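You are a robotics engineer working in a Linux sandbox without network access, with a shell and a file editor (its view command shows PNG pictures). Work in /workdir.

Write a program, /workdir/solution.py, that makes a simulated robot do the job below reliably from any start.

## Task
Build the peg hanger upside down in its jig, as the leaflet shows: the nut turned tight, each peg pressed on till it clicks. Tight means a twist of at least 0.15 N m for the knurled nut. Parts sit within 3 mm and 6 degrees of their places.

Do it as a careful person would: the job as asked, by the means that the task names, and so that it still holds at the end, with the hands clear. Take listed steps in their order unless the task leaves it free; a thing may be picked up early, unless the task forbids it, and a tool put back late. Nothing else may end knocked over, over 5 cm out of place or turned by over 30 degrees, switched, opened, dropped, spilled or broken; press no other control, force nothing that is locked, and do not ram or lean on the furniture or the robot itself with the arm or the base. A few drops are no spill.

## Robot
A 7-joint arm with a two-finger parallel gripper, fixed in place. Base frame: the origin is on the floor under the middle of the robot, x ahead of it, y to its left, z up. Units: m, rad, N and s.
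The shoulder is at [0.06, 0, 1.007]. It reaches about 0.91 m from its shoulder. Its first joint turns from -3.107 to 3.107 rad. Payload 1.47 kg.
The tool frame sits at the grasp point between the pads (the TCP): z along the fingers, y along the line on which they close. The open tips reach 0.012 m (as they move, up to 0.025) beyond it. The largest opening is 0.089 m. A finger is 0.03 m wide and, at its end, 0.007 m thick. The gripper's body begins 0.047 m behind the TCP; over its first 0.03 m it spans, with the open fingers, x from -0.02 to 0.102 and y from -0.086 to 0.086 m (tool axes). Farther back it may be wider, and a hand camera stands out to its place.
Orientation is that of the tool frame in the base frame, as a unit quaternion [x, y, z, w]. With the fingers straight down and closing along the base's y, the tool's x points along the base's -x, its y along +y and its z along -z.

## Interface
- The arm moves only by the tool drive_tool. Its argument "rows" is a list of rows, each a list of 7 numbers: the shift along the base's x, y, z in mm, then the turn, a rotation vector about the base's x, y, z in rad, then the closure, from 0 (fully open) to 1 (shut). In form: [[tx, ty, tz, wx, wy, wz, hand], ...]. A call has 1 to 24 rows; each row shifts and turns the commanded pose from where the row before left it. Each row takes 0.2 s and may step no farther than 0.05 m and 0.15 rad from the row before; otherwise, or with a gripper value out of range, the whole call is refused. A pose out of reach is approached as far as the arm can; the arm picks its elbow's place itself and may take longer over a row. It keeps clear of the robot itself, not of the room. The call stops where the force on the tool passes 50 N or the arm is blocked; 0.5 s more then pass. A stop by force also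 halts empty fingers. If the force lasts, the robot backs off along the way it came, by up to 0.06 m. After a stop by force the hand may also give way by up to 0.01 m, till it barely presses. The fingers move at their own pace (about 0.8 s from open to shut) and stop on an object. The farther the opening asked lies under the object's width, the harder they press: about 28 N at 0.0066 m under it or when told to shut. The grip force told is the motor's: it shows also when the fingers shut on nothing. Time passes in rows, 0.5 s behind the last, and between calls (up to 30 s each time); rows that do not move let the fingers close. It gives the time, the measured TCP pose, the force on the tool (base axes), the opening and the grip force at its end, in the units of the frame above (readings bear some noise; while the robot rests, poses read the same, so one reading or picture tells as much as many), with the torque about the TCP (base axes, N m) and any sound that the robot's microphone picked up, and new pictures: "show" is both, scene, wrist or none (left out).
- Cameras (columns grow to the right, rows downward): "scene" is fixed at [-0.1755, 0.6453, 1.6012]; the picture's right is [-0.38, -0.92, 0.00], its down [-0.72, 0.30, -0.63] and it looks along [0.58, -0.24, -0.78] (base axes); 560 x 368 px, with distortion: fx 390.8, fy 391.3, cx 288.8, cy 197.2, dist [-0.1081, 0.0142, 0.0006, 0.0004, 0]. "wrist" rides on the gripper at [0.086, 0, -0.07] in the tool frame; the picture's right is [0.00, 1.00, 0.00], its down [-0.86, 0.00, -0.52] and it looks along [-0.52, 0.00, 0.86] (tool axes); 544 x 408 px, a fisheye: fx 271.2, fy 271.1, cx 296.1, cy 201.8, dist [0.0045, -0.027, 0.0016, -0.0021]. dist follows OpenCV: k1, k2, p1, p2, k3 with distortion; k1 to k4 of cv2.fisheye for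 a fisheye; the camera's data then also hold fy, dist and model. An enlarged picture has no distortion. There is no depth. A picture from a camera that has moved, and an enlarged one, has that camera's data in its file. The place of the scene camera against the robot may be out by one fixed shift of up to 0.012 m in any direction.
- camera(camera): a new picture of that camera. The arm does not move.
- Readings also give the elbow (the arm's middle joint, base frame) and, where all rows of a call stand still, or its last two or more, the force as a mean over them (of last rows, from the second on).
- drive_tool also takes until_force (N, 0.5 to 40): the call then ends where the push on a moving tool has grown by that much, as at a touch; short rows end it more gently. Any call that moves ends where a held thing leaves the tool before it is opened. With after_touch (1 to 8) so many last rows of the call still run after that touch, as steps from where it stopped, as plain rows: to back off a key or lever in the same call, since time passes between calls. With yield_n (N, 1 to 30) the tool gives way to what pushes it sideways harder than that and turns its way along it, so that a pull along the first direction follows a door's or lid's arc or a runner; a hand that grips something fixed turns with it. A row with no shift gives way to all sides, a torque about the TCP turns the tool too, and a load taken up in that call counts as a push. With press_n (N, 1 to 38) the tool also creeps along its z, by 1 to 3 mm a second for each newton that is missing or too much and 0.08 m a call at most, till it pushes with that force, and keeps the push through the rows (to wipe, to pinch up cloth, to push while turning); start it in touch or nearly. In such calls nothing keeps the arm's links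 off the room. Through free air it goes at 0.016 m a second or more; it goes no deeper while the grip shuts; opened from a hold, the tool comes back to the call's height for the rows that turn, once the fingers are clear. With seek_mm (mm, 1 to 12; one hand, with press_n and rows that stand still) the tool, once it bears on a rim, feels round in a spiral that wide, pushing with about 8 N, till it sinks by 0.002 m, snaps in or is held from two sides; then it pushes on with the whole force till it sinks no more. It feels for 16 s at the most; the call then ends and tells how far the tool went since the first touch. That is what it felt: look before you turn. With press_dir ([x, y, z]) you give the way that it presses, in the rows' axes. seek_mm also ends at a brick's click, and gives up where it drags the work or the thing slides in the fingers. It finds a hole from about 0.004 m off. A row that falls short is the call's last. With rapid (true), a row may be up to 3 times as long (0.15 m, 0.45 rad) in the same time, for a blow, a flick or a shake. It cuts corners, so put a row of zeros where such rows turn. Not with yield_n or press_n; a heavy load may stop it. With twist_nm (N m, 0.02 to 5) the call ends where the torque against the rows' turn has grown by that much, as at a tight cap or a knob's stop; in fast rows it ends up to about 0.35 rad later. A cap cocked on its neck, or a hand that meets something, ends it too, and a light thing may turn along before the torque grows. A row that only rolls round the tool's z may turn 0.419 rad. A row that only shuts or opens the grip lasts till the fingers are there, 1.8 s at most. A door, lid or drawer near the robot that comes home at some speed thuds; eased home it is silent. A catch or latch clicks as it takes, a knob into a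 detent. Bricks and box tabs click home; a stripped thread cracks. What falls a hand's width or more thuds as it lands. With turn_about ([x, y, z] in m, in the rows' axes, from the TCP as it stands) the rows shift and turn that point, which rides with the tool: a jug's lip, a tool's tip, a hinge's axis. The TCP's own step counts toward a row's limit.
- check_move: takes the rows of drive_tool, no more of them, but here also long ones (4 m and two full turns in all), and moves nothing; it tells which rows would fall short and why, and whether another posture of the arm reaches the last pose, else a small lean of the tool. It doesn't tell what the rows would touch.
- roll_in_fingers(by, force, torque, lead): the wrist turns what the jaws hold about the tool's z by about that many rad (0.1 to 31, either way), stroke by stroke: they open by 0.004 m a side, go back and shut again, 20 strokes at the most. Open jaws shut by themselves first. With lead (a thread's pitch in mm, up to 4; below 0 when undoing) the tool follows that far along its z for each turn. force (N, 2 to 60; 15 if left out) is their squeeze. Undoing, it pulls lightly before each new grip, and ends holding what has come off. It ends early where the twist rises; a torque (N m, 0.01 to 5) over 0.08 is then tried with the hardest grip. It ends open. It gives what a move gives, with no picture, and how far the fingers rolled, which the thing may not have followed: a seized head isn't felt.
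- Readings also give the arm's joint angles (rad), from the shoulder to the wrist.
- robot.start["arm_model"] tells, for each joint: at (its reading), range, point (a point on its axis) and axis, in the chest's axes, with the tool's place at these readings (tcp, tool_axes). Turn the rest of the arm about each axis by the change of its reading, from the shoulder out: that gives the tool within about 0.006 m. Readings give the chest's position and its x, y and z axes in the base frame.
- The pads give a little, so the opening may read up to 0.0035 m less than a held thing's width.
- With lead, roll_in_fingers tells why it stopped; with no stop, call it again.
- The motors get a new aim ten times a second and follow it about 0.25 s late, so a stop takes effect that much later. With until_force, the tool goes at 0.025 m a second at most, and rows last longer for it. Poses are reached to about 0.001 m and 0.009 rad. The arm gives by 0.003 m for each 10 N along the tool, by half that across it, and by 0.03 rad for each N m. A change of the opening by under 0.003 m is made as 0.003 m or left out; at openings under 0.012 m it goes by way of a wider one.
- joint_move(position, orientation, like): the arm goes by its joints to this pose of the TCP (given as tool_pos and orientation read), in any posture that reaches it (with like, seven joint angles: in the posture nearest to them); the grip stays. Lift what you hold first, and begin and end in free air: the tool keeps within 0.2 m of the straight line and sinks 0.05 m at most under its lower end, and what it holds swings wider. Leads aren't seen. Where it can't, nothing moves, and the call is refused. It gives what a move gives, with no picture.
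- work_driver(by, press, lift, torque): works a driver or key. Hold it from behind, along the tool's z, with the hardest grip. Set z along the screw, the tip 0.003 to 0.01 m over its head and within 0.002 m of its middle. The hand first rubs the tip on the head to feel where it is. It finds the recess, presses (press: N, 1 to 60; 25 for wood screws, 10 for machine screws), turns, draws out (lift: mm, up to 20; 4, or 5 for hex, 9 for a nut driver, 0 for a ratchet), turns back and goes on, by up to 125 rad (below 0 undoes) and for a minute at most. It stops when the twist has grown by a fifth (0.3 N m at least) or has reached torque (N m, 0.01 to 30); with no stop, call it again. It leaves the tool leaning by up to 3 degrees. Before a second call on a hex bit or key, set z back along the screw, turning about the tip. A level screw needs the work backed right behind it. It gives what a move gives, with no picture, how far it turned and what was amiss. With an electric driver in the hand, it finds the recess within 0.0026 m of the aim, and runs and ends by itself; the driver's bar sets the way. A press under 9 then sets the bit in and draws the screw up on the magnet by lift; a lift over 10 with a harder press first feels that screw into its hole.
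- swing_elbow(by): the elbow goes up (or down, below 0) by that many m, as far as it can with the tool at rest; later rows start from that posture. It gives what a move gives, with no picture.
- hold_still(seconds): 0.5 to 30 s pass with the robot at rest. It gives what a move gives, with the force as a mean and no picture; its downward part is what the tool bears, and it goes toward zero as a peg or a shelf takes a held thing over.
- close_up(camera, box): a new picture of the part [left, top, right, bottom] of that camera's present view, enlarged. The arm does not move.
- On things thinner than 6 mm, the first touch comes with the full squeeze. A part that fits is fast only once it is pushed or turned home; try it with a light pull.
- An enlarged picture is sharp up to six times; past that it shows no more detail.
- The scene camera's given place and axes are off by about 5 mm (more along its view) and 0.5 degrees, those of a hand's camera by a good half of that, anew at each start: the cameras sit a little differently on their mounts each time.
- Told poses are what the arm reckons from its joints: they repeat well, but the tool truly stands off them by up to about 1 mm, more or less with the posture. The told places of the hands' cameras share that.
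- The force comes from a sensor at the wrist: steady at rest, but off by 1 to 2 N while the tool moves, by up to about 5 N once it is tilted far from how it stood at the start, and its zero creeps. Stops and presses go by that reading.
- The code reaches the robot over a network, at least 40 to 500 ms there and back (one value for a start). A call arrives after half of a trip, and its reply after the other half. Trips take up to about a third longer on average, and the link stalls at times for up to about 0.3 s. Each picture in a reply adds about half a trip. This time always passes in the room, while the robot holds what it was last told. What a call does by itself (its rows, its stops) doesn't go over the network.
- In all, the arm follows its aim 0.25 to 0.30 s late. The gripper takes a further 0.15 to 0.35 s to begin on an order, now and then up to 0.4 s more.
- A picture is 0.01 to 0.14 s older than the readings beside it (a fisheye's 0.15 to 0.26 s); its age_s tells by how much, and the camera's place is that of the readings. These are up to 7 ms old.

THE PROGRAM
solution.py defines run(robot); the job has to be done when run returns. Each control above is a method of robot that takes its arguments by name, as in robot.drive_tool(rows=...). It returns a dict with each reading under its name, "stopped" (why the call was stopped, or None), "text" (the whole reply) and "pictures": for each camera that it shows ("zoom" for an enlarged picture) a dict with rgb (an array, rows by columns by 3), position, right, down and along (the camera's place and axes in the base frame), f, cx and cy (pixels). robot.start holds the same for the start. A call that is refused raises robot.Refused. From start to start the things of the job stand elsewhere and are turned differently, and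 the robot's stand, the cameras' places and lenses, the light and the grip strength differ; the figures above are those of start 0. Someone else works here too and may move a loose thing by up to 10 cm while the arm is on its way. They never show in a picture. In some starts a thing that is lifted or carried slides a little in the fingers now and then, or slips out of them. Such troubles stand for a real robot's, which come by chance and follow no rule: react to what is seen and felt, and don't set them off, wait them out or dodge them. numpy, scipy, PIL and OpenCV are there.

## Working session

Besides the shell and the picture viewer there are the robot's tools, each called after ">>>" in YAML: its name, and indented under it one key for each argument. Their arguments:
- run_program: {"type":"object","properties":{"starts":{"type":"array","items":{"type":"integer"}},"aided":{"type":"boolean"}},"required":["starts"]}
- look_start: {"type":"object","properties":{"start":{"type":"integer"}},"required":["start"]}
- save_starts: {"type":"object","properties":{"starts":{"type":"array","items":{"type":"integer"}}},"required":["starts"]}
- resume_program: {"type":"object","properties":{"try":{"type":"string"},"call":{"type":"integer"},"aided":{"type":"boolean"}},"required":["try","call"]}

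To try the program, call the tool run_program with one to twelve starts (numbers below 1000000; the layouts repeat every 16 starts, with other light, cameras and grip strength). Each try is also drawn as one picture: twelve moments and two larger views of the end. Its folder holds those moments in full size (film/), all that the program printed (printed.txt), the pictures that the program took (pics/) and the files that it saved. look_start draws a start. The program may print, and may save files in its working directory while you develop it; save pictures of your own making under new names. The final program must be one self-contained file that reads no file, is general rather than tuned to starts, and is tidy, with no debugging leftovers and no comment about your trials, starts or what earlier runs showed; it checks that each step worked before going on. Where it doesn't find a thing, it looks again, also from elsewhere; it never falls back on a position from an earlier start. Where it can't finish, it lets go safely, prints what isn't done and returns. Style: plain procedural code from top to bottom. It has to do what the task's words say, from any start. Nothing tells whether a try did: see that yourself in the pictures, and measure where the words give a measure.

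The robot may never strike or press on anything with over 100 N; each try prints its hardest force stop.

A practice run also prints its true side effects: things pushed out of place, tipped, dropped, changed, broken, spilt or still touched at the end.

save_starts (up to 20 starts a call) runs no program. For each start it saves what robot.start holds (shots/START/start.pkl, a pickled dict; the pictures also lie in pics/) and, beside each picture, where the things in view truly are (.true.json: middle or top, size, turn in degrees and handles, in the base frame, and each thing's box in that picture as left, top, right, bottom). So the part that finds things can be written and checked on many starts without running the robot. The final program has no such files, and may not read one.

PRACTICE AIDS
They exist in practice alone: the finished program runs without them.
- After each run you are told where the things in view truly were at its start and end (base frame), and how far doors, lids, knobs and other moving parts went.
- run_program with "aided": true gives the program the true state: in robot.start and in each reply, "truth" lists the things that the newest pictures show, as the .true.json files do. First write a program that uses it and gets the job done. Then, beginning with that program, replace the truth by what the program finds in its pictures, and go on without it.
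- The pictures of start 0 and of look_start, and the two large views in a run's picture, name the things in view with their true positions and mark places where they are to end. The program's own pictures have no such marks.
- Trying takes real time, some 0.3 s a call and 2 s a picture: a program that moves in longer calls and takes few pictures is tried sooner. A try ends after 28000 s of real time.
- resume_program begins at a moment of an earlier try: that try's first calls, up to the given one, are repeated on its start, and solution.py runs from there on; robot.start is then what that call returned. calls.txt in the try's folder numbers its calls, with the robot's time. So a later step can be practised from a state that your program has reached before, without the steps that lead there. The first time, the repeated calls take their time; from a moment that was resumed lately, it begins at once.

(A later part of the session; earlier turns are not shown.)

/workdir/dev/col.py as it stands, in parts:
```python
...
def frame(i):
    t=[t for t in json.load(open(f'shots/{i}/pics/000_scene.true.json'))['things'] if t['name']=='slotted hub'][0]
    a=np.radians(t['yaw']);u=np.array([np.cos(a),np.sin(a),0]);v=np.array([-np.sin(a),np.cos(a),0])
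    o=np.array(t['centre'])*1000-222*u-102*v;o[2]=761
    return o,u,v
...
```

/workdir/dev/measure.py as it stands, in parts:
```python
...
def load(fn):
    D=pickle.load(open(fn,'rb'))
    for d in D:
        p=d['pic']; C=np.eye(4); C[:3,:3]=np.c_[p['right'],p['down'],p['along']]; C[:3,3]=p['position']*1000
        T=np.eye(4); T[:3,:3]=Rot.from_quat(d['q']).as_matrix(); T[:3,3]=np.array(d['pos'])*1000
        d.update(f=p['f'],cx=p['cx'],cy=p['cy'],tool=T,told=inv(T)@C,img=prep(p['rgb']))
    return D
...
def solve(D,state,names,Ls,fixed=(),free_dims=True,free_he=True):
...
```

View /workdir/pics/a.png

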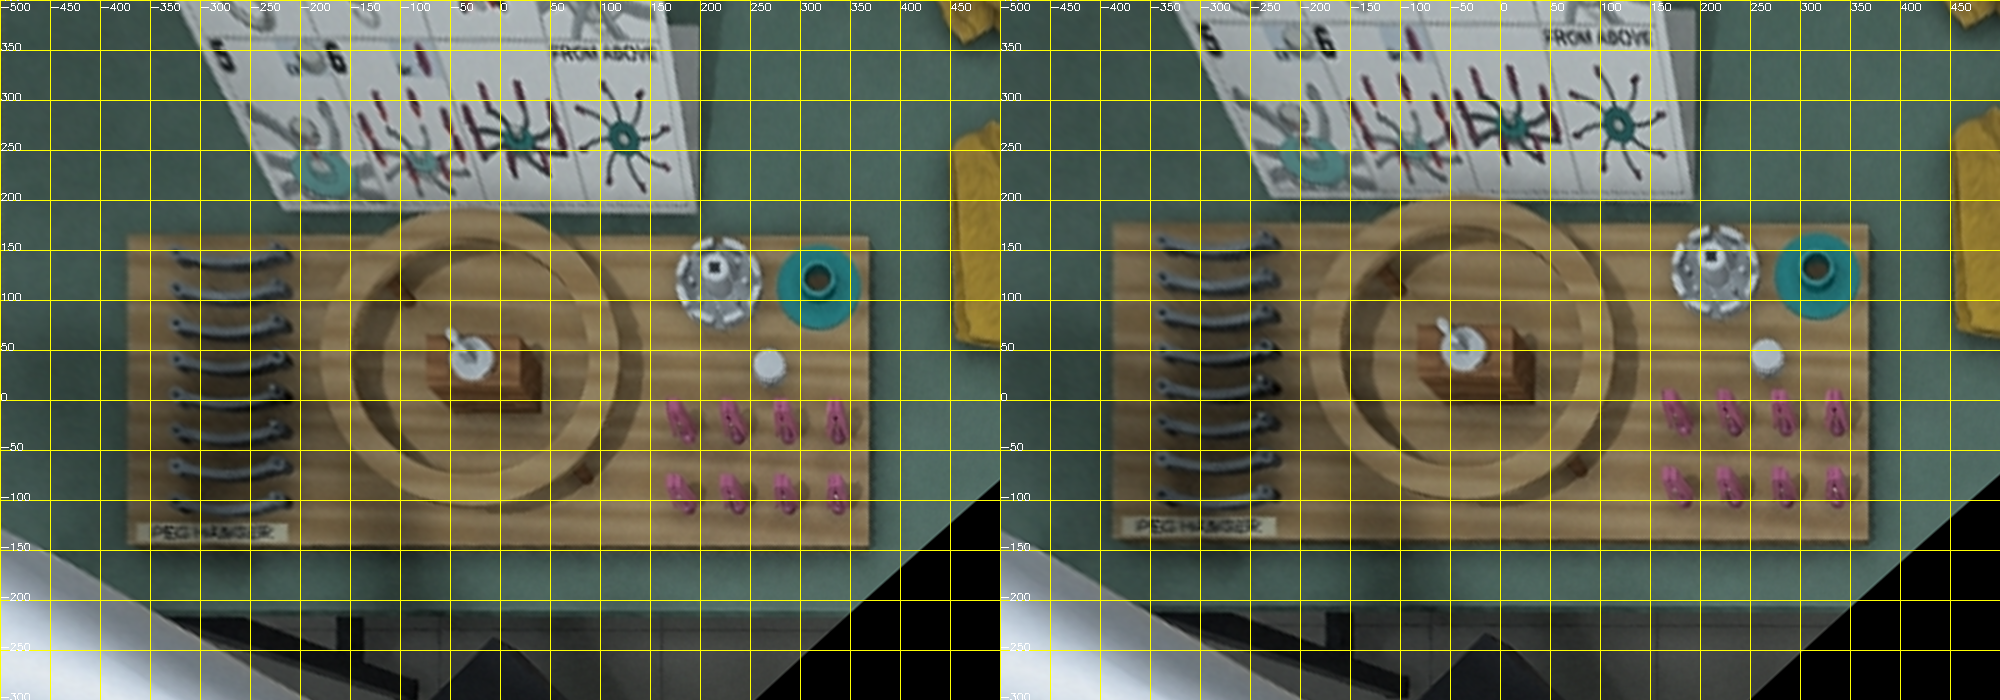

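```bash
cd /workdir; cat > dev/p1_geom.py <<'EOF'
"""Build the peg hanger upside down in its jig: hub, eight arms, clamp disc, nut, eight pegs.

Parts are found by colour and then measured by fitting their edges to enlarged wrist pictures.
Lengths are in mm, angles in rad, and a pose is a 4 x 4 matrix.
"""
from types import SimpleNamespace

import cv2
import numpy as np
from numpy.linalg import inv, norm
from scipy.optimize import least_squares
from scipy.spatial.transform import Rotation

# The robot.
SHOULDER = np.array([60.0, 0.0, 1007.0])
FULL_OPENING = 89.0
TIP = 25.0                      # nearly shut fingers end this far beyond the TCP
LENS = np.array([86.0, 0.0, -70.0])

# The kit. A part's origin lies under it; the hook's is on its flange and an arm's under its eye.
BOARD_SIZE = (730.0, 300.0)
FLANGE_HEIGHT = 58.0            # over the board
STEM_TOP = 45.0                 # over the flange
RING_RADII = (109.0, 138.0)
PIN_RADIUS = 26.0
HUB_FLOOR = 3.0
ARM_LENGTH = 99.2
ARM_HEIGHT = 13.0
ARM_SWEEP = np.radians(15.0)    # from a slot's direction to the line from eye to stud
THREAD_PITCH = 1.25
NUT_TORQUE = 0.22

S = SimpleNamespace()           # what is known of the robot and the work


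class Setback(Exception):
    """A step went wrong and may be tried again."""


class GiveUp(Exception):
    """The job cannot be finished."""


# ---------------------------------------------------------------- poses

def pose(place=(0, 0, 0), turn=(0, 0, 0)):
    T = np.eye(4)
    T[:3, :3] = Rotation.from_rotvec(turn).as_matrix()
    T[:3, 3] = place
    return T


def level(place, yaw=0.0):
    return pose(place, (0, 0, yaw))


def apply(T, points):
    return np.asarray(points, float) @ T[:3, :3].T + T[:3, 3]


def raised(T, by):
    return pose((0, 0, by)) @ T


def wrap(angle, period=2 * np.pi):
    return (angle + period / 2) % period - period / 2


def yaw_of(T):
    return np.arctan2(T[1, 0], T[0, 0])


def tilt_of(T):
    return np.arccos(np.clip(T[2, 2], -1, 1))


def along(angle):
    return np.array([np.cos(angle), np.sin(angle), 0.0])


def hand_pose(place, heading, lean=(0, 0, 0)):
    """The fingers point down and the camera's side faces `heading`; then the hand leans."""
    return pose(place, lean) @ level((0, 0, 0), heading) @ np.diag([1.0, -1, -1, 1])


def hand_angles(T):
    """The heading and the lean of a hand pose."""
    axis = np.cross((0, 0, -1), T[:3, 2])
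    lean = axis / (norm(axis) + 1e-12) * np.arccos(np.clip(-T[2, 2], -1, 1))
    return yaw_of(pose(turn=-lean) @ T), lean


def bearing(place):
    return np.arctan2(place[1] - SHOULDER[1], place[0] - SHOULDER[0])


def within_reach(T):
    """Whether the wrist of a hand at T leaves the elbow a little bent."""
    to_wrist = apply(T, (0, 0, -247)) - SHOULDER
    axial = to_wrist @ T[:3, 2]
    return np.hypot(axial, norm(to_wrist - axial * T[:3, 2]) - 76) < 632


# ---------------------------------------------------------------- shapes

def lathe(profile, at=(0, 0), sides=24):
    """Rings of a turned solid from its (radius, height) profile."""
    a = np.arange(sides) * 2 * np.pi / sides
    return np.array([np.c_[at[0] + r * np.cos(a), at[1] + r * np.sin(a), np.full(sides, z)]
                     for r, z in profile])


def stack(levels):
    """Rings of a solid with rectangular sections (x from, x to, y from, y to, z), lowest first."""
    return np.array([[(x1, y0, z), (x1, y1, z), (x0, y1, z), (x0, y0, z)]
                     for x0, x1, y0, y1, z in levels], float)


def inside(quads, normals, points):
    ray = np.array([0.137, 0.291, 0.947])
    slope = normals @ ray
    quads, normals, slope = (x[np.abs(slope) > 1e-6] for x in (quads, normals, slope))
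    hit = ((normals * quads[:, 0]).sum(1) - points @ normals.T) / slope > 0
    for k in range(4):
        side = np.cross(quads[:, (k + 1) % 4] - quads[:, k], ray) * np.sign(slope)[:, None]
        hit &= points @ side.T - (side * quads[:, k]).sum(1) <= 1e-9
    return hit @ np.sign(slope) > 0.5


def shape(solids, spacing=1.0):
    """The faces of some solids, and points along the edges that lie on their outside."""
    faces, edges = [], []
    for V in solids:
        hollow = np.allclose(V[0], V[-1])
        if hollow:
            V = np.concatenate([V, V[1:2]])
        else:
            V = np.concatenate([[V[0] * 0 + V[0].mean(0)], V, [V[-1] * 0 + V[-1].mean(0)]])
        W = np.roll(V, -1, 1)
        q = np.stack([V[:-1], W[:-1], W[1:], V[1:]], 2)
        n = np.cross(q[:, :, 2] - q[:, :, 0], q[:, :, 3] - q[:, :, 1])
        n /= norm(n, axis=2, keepdims=True) + 1e-12
        faces.append((q[int(hollow):].reshape(-1, 4, 3), n[int(hollow):].reshape(-1, 3)))
        for edge in ((V[1:-1], W[1:-1], n[:-1], n[1:]), (V[:-1], V[1:], np.roll(n, 1, 1), n)):
            edges.append([x.reshape(-1, 3) for x in edge])
    quads, normals = map(np.concatenate, zip(*faces))
    a, b, n1, n2 = map(np.concatenate, zip(*edges))
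    length = norm(b - a, axis=1)
    count = np.maximum(1, np.round(length / spacing)).astype(int)
    count *= (length > 0.2) & ((n1 * n2).sum(1) < 0.9999)
    e = np.repeat(np.arange(len(a)), count)
    share = np.concatenate([(np.arange(c) + 0.5) / c for c in count if c])
    points = a[e] + share[:, None] * (b - a)[e]
    outer = ~(inside(quads, normals, points + 0.3 * n1[e] - 0.05 * n2[e])
              | inside(quads, normals, points + 0.3 * n2[e] - 0.05 * n1[e]))
    e = e[outer]
    return SimpleNamespace(quads=quads, normals=normals, points=points[outer], n1=n1[e], n2=n2[e],
                           tangents=(b - a)[e] / length[e, None])


def arm_line(x):
    """The middle of an arm's top at these distances along the line from eye to stud."""
    s = np.asarray(x, float) / ARM_LENGTH
    bow = s * (1 - s) * np.polyval([5.3, -4.7, 4.0, 38.7], 2 * s - 1)
    return np.stack([s * ARM_LENGTH, -bow, 0 * s + ARM_HEIGHT], -1)


def hook_solids():
    return [lathe([(20.1, -0.5), (20.1, 0)], sides=48),
            stack([(-5, 5, -5, 5, -0.2), (-5, 5, -5, 5, 20.1), (-3.5, 3.5, -3.5, 3.5, 21.6)]),
            lathe([(4, 20), (4, 42.4), (3, 44.8)])]


def hub_solids():
    boss = lathe([(1, 0.1), (13.05, 0.1), (13.05, 32.5), (1, 32.5), (1, 0.1)], sides=32)
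    bore = boss[[0, 3, 4], :, :2]
    boss[[0, 3, 4], :, :2] = bore * 5.3 / np.abs(bore).max(2, keepdims=True)
    wall = []
    for z, gap, inner in ((1, 4.25, 34.4), (11.2, 4.25, 34.4), (12.9, 5.5, 34.9)):
        end = np.pi / 8 - np.arcsin(gap / 42.1)
        y = (inner * np.sin(np.pi / 8) - gap) / np.cos(np.pi / 8)
        wall.append([42.1 * along(a) + (0, 0, z) for a in np.linspace(-end, end, 7)]
                    + [(inner, y, z), (inner, -y, z)])
    solids = [lathe([(12, 0), (42.1, 0), (42.1, 3.1), (12, 3.1), (12, 0)], sides=64), boss]
    for a in np.arange(8) * np.pi / 4:
        solids.append(lathe([(2.75, 1), (2.75, 13.9), (1.9, 15.1)], PIN_RADIUS * along(a), 16))
        solids.append(apply(level((0, 0, 0), a + np.pi / 8), wall))
    return solids


def arm_solids():
    x = np.linspace(4, ARM_LENGTH - 4, 24)
    side = np.cross((0, 0, 1), arm_line(x + 0.1) - arm_line(x - 0.1))
    side *= 4.05 / norm(side, axis=1, keepdims=True)
    top, drop = arm_line(x), (0, 0, ARM_HEIGHT)
    return [np.stack([top - side - drop, top + side - drop, top + side, top - side], 1),
            lathe([(2.8, 0), (7.55, 0), (7.55, 13), (2.8, 13), (2.8, 0)]),
            lathe([(7.1, 0), (7.1, 13), (2.75, 13), (2.75, 20.6), (2, 21.7)], (ARM_LENGTH, 0))]


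def disc_solids():
    return [lathe([(13.25, 1.7), (42, 1.7), (42, 2.4), (17.5, 2.4), (17.5, 16.9), (13.25, 16.9),
                   (13.25, 1.7)], sides=48)]


def nut_solids():
    knurl = lathe([(16.5, 0), (16.5, 12.6)], sides=32)
    knurl[:, 1::2, :2] *= 0.955
    return [knurl, lathe([(15.7, 1), (15.7, 13.2), (14.1, 15.6)], sides=32)]


def peg_solids():
    jaw = stack([(x0, x1, -5.8, 5.8, z) for x0, x1, z in (
        (8.5, 11.4, 14.3), (4.1, 8.7, 35.7), (0.2, 8.7, 36.2), (0.2, 8.1, 52.4), (0.2, 6.2, 67.2),
        (3.25, 3.35, 70.2))])
    return [jaw, jaw * (-1, -1, 1), lathe([(6.8, 0), (6.8, 8.3), (1.75, 10.8), (1.75, 35.7)])]


def finger_solids(opening):
    """A hull round the fingers and their links, in the tool's frame."""
    y = opening / 2
    tip = TIP + 1 - 13 * (opening / FULL_OPENING) ** 3
    solids = [stack([(-x, x, y - 0.8, y + out, -70), (-x, x, y - 0.8, y + out, tip - back)])
              for x, out, back in ((16.5, 8.5, 0), (16.5, 15, 11), (21, 30, 34))]
    return solids + [s * (-1, -1, 1) for s in solids] + [stack([(-20, 45, -70, 70, -90), (-20, 45, -70, 70, -45)])]


def circle(radius, z, count=12):
    return lathe([(radius, z)], sides=count)[0]


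def make_kit():
    """Each part's shape, its colour, and points that show that colour (on) or do not (off)."""
    x = np.linspace(0, ARM_LENGTH, 12)
    beside = [arm_line(x) + (0, y, -5) for y in (-13, 13)]
    ends = [(-16, 0, 8), (ARM_LENGTH + 16, 0, 8)] * 2
    table = {
        'hook': (hook_solids(), 'grey', circle(14, 0), circle(27, 0), np.pi / 2),
        'hub': (hub_solids(), 'grey', np.vstack([circle(36, 8), circle(20, 8)]), circle(49, 6), np.pi / 2),
        'arm': (arm_solids(), 'grey', arm_line(x), np.vstack(beside + [ends]), 2 * np.pi),
        'disc': (disc_solids(), 'teal', circle(37, 2), circle(47, 2), 0),
        'nut': (nut_solids(), 'grey', circle(11, 12), circle(23, 8), np.pi / 8),
        'peg': (peg_solids(), 'pink', np.vstack([circle(4, z, 4) for z in (4, 45, 56, 66)]),
                np.array([(0, 0, -14), (0, 0, 88)], float), np.pi)}
    kit = {}
    for kind, (solids, colour, on, off, period) in table.items():
        kit[kind] = shape(solids)
        vars(kit[kind]).update(colour=colour, on=on, off=off, period=period,
                               middle=(on.min(0) + on.max(0)) / 2)
    return kit


EOF
cat > dev/p2_see.py <<'EOF'
# ---------------------------------------------------------------- pictures

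def camera_pose(picture):
    T = np.eye(4)
    T[:3] = np.c_[picture['right'], picture['down'], picture['along'], 1000 * picture['position']]
    return T


def view_of(picture):
    """A picture as brightness, redness and pinkness, all logarithmic, with its camera."""
    r, g, b = np.log(cv2.GaussianBlur(picture['rgb'].astype(np.float32), (0, 0), 0.9) + 12).transpose(2, 0, 1)
    return SimpleNamespace(image=np.dstack([(r + g + b) / 3, r - b, r + b - 2 * g]), f=picture['f'],
                           centre=np.array([picture['cx'], picture['cy']]), camera=camera_pose(picture),
                           dist=picture.get('dist', (0, 0)), slopes=None)


def photograph(place, radius):
    """An enlarged wrist picture of all within `radius` of a place."""
    lens = S.robot.start['pictures']['wrist']
    x, y, z = apply(inv(S.tool @ S.mount @ S.lens), place)
    off = np.hypot(x, y) + 1e-9
    middle = np.array([x, y]) / off * np.arctan2(off, z) * lens['f'] + (lens['cx'], lens['cy'])
    half = max(lens['f'] * np.arctan(radius / np.hypot(off, z)), 40)
    size = np.array(lens['rgb'].shape[1::-1])
    middle = np.clip(middle, 20, size - 20)
    box = np.r_[np.maximum(middle - half, 0), np.minimum(middle + half, size)]
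    view = view_of(S.robot.close_up(camera='wrist', box=[int(v) for v in box])['pictures']['zoom'])
    view.tool, view.told = S.tool, inv(S.tool) @ view.camera
    view.camera = view.tool @ S.mount @ view.told
    view.fingers = (shape(finger_solids(S.opening), 50), view.tool)
    dbg_view(view)  #DBG
    return view


def pixels(view, points):
    C = apply(inv(view.camera), points)
    xy = C[..., :2] / np.maximum(C[..., 2:], 1)
    r2 = np.minimum((xy ** 2).sum(-1, keepdims=True), 4)
    return view.centre + view.f * xy * (1 + view.dist[0] * r2 + view.dist[1] * r2 ** 2)


def sample(image, uv, outside=0.0):
    flat = uv.reshape(-1, 2).astype(np.float32)
    rows = np.resize(flat, (len(flat) // 1000 + 1, 1000, 2))
    values = cv2.remap(image, rows, None, cv2.INTER_LINEAR, borderValue=outside)
    return values.reshape(-1, *image.shape[2:])[:len(flat)].reshape(uv.shape[:-1] + image.shape[2:])


def colour_mask(view, colour):
    """How much each pixel shows a colour, judged against the wood in the same picture."""
    bright, red, pink = cv2.GaussianBlur(view.image, (0, 0), 1).transpose(2, 0, 1)
    wooden = (red > 0.22) & (red < 1.0) & (np.abs(pink + 0.15) < 0.2)
    wood = np.median(red[wooden]) if wooden.mean() > 0.03 else 0.55
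    margin = {'wood': np.minimum(0.25 - np.abs(red - wood), 0.2 - np.abs(pink + 0.15)),
              'grey': np.minimum(np.minimum(wood - 0.3 - red, red + 0.6), 2 * (0.2 - np.abs(pink))),
              'teal': wood - 1.05 - red,
              'pink': pink - 0.3}[colour]
    return np.clip(0.5 + margin / 0.15, 0, 1).astype(np.float32)


# ---------------------------------------------------------------- fitting shapes to pictures

def hidden(model, T, eye, points):
    """Which points the model at T hides from the eye."""
    eye, points = apply(inv(T), eye), apply(inv(T), points)
    quads, rays = model.quads - eye, points - eye
    height = (model.normals * quads[:, 0]).sum(1)
    quads, normals, height = quads[height < 0], model.normals[height < 0], height[height < 0]
    hit = rays @ normals.T * (1 - 0.8 / norm(rays, axis=1))[:, None] < height
    for k in range(4):
        hit &= rays @ np.cross(quads[:, k], quads[:, (k + 1) % 4]).T <= 1e-9
    return hit.any(1)


def outline(view, model, T, others):
    """The model's edge points that the camera should see, and their directions in the picture."""
    eye = view.camera[:3, 3]
    rays = model.points - apply(inv(T), eye)
    front1, front2 = (rays * model.n1).sum(1) < 0, (rays * model.n2).sum(1) < 0
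    crease = (model.n1 * model.n2).sum(1) < 0.82
    uv = pixels(view, apply(T, model.points))
    framed = (uv > 4).all(1) & (uv < np.array(view.image.shape[1::-1]) - 5).all(1)
    k = np.flatnonzero(framed & ((front1 != front2) | (crease & front1)))
    for other, at in [view.fingers, (model, T), *others]:
        k = k[~hidden(other, at, eye, apply(T, model.points[k]))]
    way = pixels(view, apply(T, model.points[k] + 0.1 * model.tangents[k])) - uv[k]
    return model.points[k], way / (norm(way, axis=1, keepdims=True) + 1e-9)


def match_edges(view, T, points, way, reach):
    """Search `reach` mm across each edge. Gives the planes of sight through what was found
    (normals in the camera's frame), how far off that lay, and how clear it was."""
    world = apply(T, points)
    uv, across = pixels(view, world), way[:, ::-1] * (1, -1)
    scale = apply(inv(view.camera), world)[:, 2] / view.f
    span = max(3, round(reach / np.median(scale)))
    steps = np.arange(-span - 2, span + 2.1, 0.5)
    line = uv[:, None] + steps[:, None] * across[:, None]
    line = np.clip(line, 2, np.array(view.image.shape[1::-1]) - 3)
    profile = sum(sample(view.image, line + t * way[:, None]) for t in (-2, 0, 2)) * (1 / 3, 0.5, 0.3)
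    rise = norm(profile[:, 4:] - profile[:, :-4], axis=2)
    steps, mid = steps[3:-3], rise[:, 1:-1]
    merit = ((mid >= rise[:, :-2]) & (mid > rise[:, 2:])) * np.minimum(mid, 0.15) ** 0.7 \
        * (1 + 0.3 * np.minimum(mid, 1)) * np.exp(-0.5 * (steps / (0.6 * span)) ** 2)
    i, j = np.arange(len(uv)), merit.argmax(1)
    a, b, c = rise[i, j], rise[i, j + 1], rise[i, j + 2]
    shift = steps[j] + np.clip(0.25 * (a - c) / np.minimum(a - 2 * b + c, -1e-6), -0.5, 0.5)
    clear = np.clip((b - 0.02) / 0.08, 0, 1) * (merit.max(1) > 0)
    found = (uv + shift[:, None] * across - view.centre) / view.f
    return np.c_[across, -(across * found).sum(1)], shift * scale, clear


def snap(view, model, T, others, ranges, pivot):
    """The pose that lies best on the picture's edges, on a grid of shifts and turns about T."""
    if view.slopes is None:
        gx, gy = (cv2.Sobel(view.image, cv2.CV_32F, *d, scale=1 / 8) * np.float32((1, 1.5, 0.9))
                  for d in ((1, 0), (0, 1)))
        view.slopes = [np.minimum(norm(gy * np.float32(np.cos(a)) - gx * np.float32(np.sin(a)), axis=2), 0.05)
                       for a in np.arange(8) * np.pi / 8]
    points, way = outline(view, model, T, others)
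    if len(points) < 20:
        return T, -1.0
    points, way = points[::len(points) // 250 + 1], way[::len(points) // 250 + 1]
    pitch = max(0.7, max(ranges[:3]) / 7)
    lever = np.percentile(norm(points - pivot, axis=1), 80)
    counts = np.ceil(np.multiply(ranges, (1, 1, 1, lever, lever, lever)) / pitch).astype(int)
    axes = [np.linspace(-r, r, 2 * n + 1) for r, n in zip(ranges, counts)]
    grid = np.stack(np.meshgrid(*axes), -1).reshape(-1, 6)
    moved = (points - pivot) @ Rotation.from_rotvec(grid[:, 3:]).as_matrix().transpose(0, 2, 1)
    uv = pixels(view, apply(T, moved + pivot + grid[:, None, :3]))
    blur = 0.5 * pitch * view.f / norm(apply(T, pivot) - view.camera[:3, 3])
    bins = np.round(np.arctan2(way[:, 1], way[:, 0]) / (np.pi / 8)).astype(int) % 8
    score = 0
    for b in set(bins):
        contrast = view.slopes[b] - 0.7 * view.slopes[(b + 4) % 8]
        score = score + sample(cv2.GaussianBlur(contrast, (0, 0), max(blur, 0.5)), uv[:, bins == b]).sum(1)
    best = grid[score.argmax()]
    return T @ pose(pivot + best[:3], best[3:]) @ pose(-pivot), score.max() / len(points)


def fit(view, kind, guess, give, others=(), search=None, pivot=None):
    """Fit a part to a picture. `give` says how far it may lie off the guess along and about its own
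    axes. Gives the pose and the share of its visible edges that the picture bears out."""
    model = S.kit[kind]
    pivot = model.middle if pivot is None else np.asarray(pivot, float)
    T = guess if search is None else snap(view, model, guess, others, search, pivot)[0]
    stiffness = np.diag(1 / np.square(give))
    share = 0.0
    for step, reach in enumerate((1.6, 1.2, 1.0, 0.8, 0.6, 0.6, 0.6)):
        if step in (0, 3):
            points, way = outline(view, model, T, others)
        if len(points) < 20:
            return T, 0.0
        planes, gaps, clear = match_edges(view, T, points, way, reach)
        grain = max(0.25, norm(apply(T, pivot) - view.camera[:3, 3]) / view.f)
        weights = clear / (1 + (gaps / max(0.35 * reach, grain)) ** 2) * 4000 / len(points)
        normals = planes @ (inv(view.camera) @ T)[:3, :3]
        J = np.c_[normals, np.cross(points - pivot, normals)]
        off = pose(-pivot) @ inv(guess) @ T @ pose(pivot)
        off = np.r_[off[:3, 3], Rotation.from_matrix(off[:3, :3]).as_rotvec()]
        d = np.linalg.solve(J.T * weights @ J + stiffness, J.T @ (weights * gaps) - stiffness @ off)
        T = T @ pose(pivot + d[:3], d[3:]) @ pose(-pivot)
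        share = np.mean(np.minimum(2 * clear, 1) * (np.abs(gaps) < 1.2 * grain))
    dbg_fit(view, kind, guess, T, share, points, clear, gaps, others)  #DBG
    return T, share


def colour_score(view, mask, model, poses):
    """How well a colour mask agrees with a part at each of these poses, from -1 to 1."""
    on, off = (sample(mask, pixels(view, p @ poses[:, :3, :3].transpose(0, 2, 1) + poses[:, None, :3, 3]),
                      outside).mean(1) for p, outside in ((model.on, 0.0), (model.off, 0.5)))
    return on - (0.25 if model.colour == 'pink' else 1) * off


def candidates(view, kind, centre, radius, z):
    """Poses near `centre` at which the colours suggest a part that stands at height z."""
    model = S.kit[kind]
    mask = colour_mask(view, model.colour)
    axis = np.arange(-radius, radius + 1, max(2.0, radius / 90))
    places = np.stack(np.meshgrid(centre[0] + axis, centre[1] + axis, [z]), -1).reshape(-1, 3)
    yaws = np.arange(0, 2 * np.pi, 0.07) if kind == 'arm' else [0.0]
    poses = []
    for yaw in yaws:
        T = level((0, 0, 0), yaw) @ pose(-model.middle * (1, 1, 0))
        keep = places
        for point in model.on[[0, -1, len(model.on) // 2]]:
            keep = keep[sample(mask, pixels(view, keep + apply(T, point))) > 0.3] if len(keep) else keep
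        poses.append(np.tile(T, (len(keep), 1, 1)))
        poses[-1][:, :3, 3] += keep
    poses = np.concatenate(poses)
    if not len(poses):
        return []
    scores = np.concatenate([colour_score(view, mask, model, p) for p in np.array_split(poses, len(poses) // 20000 + 1)])
    middles = poses[:, :3, :3] @ model.middle + poses[:, :3, 3]
    found = []
    while scores.max() > 0.55 and len(found) < 16:
        found.append(poses[scores.argmax()])
        scores[norm(middles - middles[scores.argmax()], axis=1) < 16] = 0
    return found


def standing_fit(view, kind, guess, slack, others=(), any_yaw=False):
    """Fit a part that stands upright within `slack` mm of the guess."""
    model = S.kit[kind]
    turn = {'arm': slack / 45, 'peg': 0.15, 'disc': 0.0}.get(kind, 0.2)
    ranges = (slack, slack, 0, 0, 0, turn)
    yaws = np.arange(0, model.period, 2 * turn) if any_yaw and kind in ('hook', 'hub', 'peg') else [0.0]
    guess = max((snap(view, model, guess @ level((0, 0, 0), yaw), others, ranges, model.middle) for yaw in yaws),
                key=lambda result: result[1])[0]
    return fit(view, kind, guess, (3, 3, 1, 0.002, 0.002, 0.1 if turn else 1e-3), others)


def detect(view, kind, centre, radius, z):
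    """The parts of a kind that stand at height z within `radius` of a centre."""
    found = []
    for guess in candidates(view, kind, centre, radius, z):
        T, share = standing_fit(view, kind, guess, 5, any_yaw=True)
        if share > 0.45 and all(norm(middle_of(kind, T) - middle_of(kind, U)) > 10 for U in found):
            found.append(T)
    return found


def middle_of(kind, T):
    return apply(T, S.kit[kind].middle)


def board_in_scene(picture):
    """The level pose of the wooden board's middle, from the scene camera."""
    view = view_of(picture)
    wood = 2 * colour_mask(view, 'wood') - 1
    cell = 10
    axis = np.arange(-1200, 1201, cell)
    x, y = np.meshgrid(*[np.arange(-480, 481, cell)] * 2)
    ground = np.stack(np.meshgrid(axis, axis), -1)
    near = norm(ground - SHOULDER[:2], axis=2) < 850
    best = (-np.inf, None)
    for z in SHOULDER[2] - np.arange(150, 400, 25):
        chart = sample(wood, pixels(view, np.dstack([ground, np.full(near.shape, z)])))
        for yaw in np.arange(0, np.pi, 0.08):
            out = np.maximum(np.abs(x * np.cos(yaw) + y * np.sin(yaw)) - BOARD_SIZE[0] / 2,
                             np.abs(y * np.cos(yaw) - x * np.sin(yaw)) - BOARD_SIZE[1] / 2)
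            edge, beyond = (out < 0) & (out > -60), (out > 0) & (out < 60)
            kernel = edge / edge.sum() - beyond / beyond.sum()
            score = np.where(near, cv2.filter2D(chart, -1, kernel, borderType=cv2.BORDER_CONSTANT), -1)
            if score.max() > best[0]:
                best = (score.max(), level((*ground.reshape(-1, 2)[score.argmax()], z), yaw))
    return best[1], best[0]


EOF
cat > dev/t_board.py <<'EOF'
import sys,time,pickle; sys.path.insert(0,'dev')
exec(open('dev/p1_geom.py').read()+open('dev/p2_see.py').read())
from col import frame
t=time.time(); S.kit=make_kit(); print(time.time()-t,{k:len(m.points) for k,m in S.kit.items()})
for i in range(16):
    s=pickle.load(open(f'shots/{i}/start.pkl','rb')); o,u,v=frame(i); t=time.time()
    B,sc=board_in_scene(s['pictures']['scene'])
    print(i,np.round(B[:3,3]-o),round(np.degrees(wrap(yaw_of(B)-np.arctan2(u[1],u[0]),np.pi)),1),round(sc,2),round(time.time()-t,1), np.round(o))
EOF
python3 dev/t_board.py
```

```text
0.30352115631103516 {'hook': 1104, 'hub': 4944, 'arm': 2139, 'disc': 2208, 'nut': 1104, 'peg': 1832}
0 [-24.  11.  46.] -2.1 1.32 1.1 [414. 449. 761.]
1 [  6. -38.  21.] -2.1 1.31 1.1 [484. 308. 761.]
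2 [ -4. -69.  46.] -2.1 1.33 1.1 [414. 449. 761.]
3 [-59.  17.  46.] -2.1 1.36 1.1 [449. 343. 761.]
4 [-19.  -4.  46.] -2.1 1.32 1.1 [449. 414. 761.]
5 [-30. -55.  21.] 1.7 1.4 1.2 [460.  25. 761.]
6 [-10.  15.  21.] 1.7 1.32 1.1 [460.  25. 761.]
7 [ 7. -8. 21.] -2.1 1.33 1.1 [343. 378. 761.]
8 [-20.  25.  21.] 1.7 1.27 1.1 [460.  25. 761.]
9 [  2. -13.  21.] -2.1 1.24 1.1 [378. 343. 761.]
10 [ -8. -64.  46.] 2.5 1.09 1.1 [378. 414. 761.]
11 [ -3. -18.  21.] -2.1 1.41 1.1 [343. 378. 761.]
12 [-14. -18.  21.] -2.1 1.32 1.1 [414. 308. 761.]
13 [ 16. -29.  46.] -2.1 1.32 1.1 [414. 449. 761.]
14 [-20. -15.  21.] 1.7 1.35 1.1 [460. -75. 761.]
15 [ 22. -23.  21.] -2.1 1.24 1.1 [378. 343. 761.]
```

```bash
cd /workdir; sed -i 's/(out < 0) \& (out > -60), (out > 0) \& (out < 60)/(out < 0) \& (out > -30), (out > 10) \& (out < 50)/; s/np.arange(0, np.pi, 0.08)/np.arange(0, np.pi, 0.05)/' dev/p2_see.py; python3 dev/t_board.py
```

```text
0.33220601081848145 {'hook': 1104, 'hub': 4944, 'arm': 2139, 'disc': 2208, 'nut': 1104, 'peg': 1832}
0 [-4. 11. 21.] -0.4 1.62 1.9 [414. 449. 761.]
1 [  6. -38.  21.] -0.4 1.57 1.9 [484. 308. 761.]
2 [ -4. -39.  21.] -0.4 1.57 1.9 [414. 449. 761.]
3 [-29.   7.  21.] -0.4 1.63 1.9 [449. 343. 761.]
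4 [-9. -4. 46.] -0.4 1.5 1.9 [449. 414. 761.]
5 [-20. -35.  -4.] -1.2 1.68 1.9 [460.  25. 761.]
6 [-10.   5.  -4.] -1.2 1.51 1.9 [460.  25. 761.]
7 [ 7. -8. 21.] -0.4 1.58 1.8 [343. 378. 761.]
8 [-10.   5.  -4.] -1.2 1.38 1.8 [460.  25. 761.]
9 [ 12. -13.  21.] -0.4 1.49 1.9 [378. 343. 761.]
10 [ -8. -34.  21.] 2.5 1.32 1.9 [378. 414. 761.]
11 [ -3. -18.  21.] -0.4 1.65 2.0 [343. 378. 761.]
12 [-14. -18.  21.] -0.4 1.52 1.9 [414. 308. 761.]
13 [ 16. -19.  21.] -0.4 1.61 1.9 [414. 449. 761.]
14 [-20. -15.  21.] -1.2 1.61 1.9 [460. -75. 761.]
15 [ 22. -13.  -4.] -0.4 1.48 2.0 [378. 343. 761.]
```

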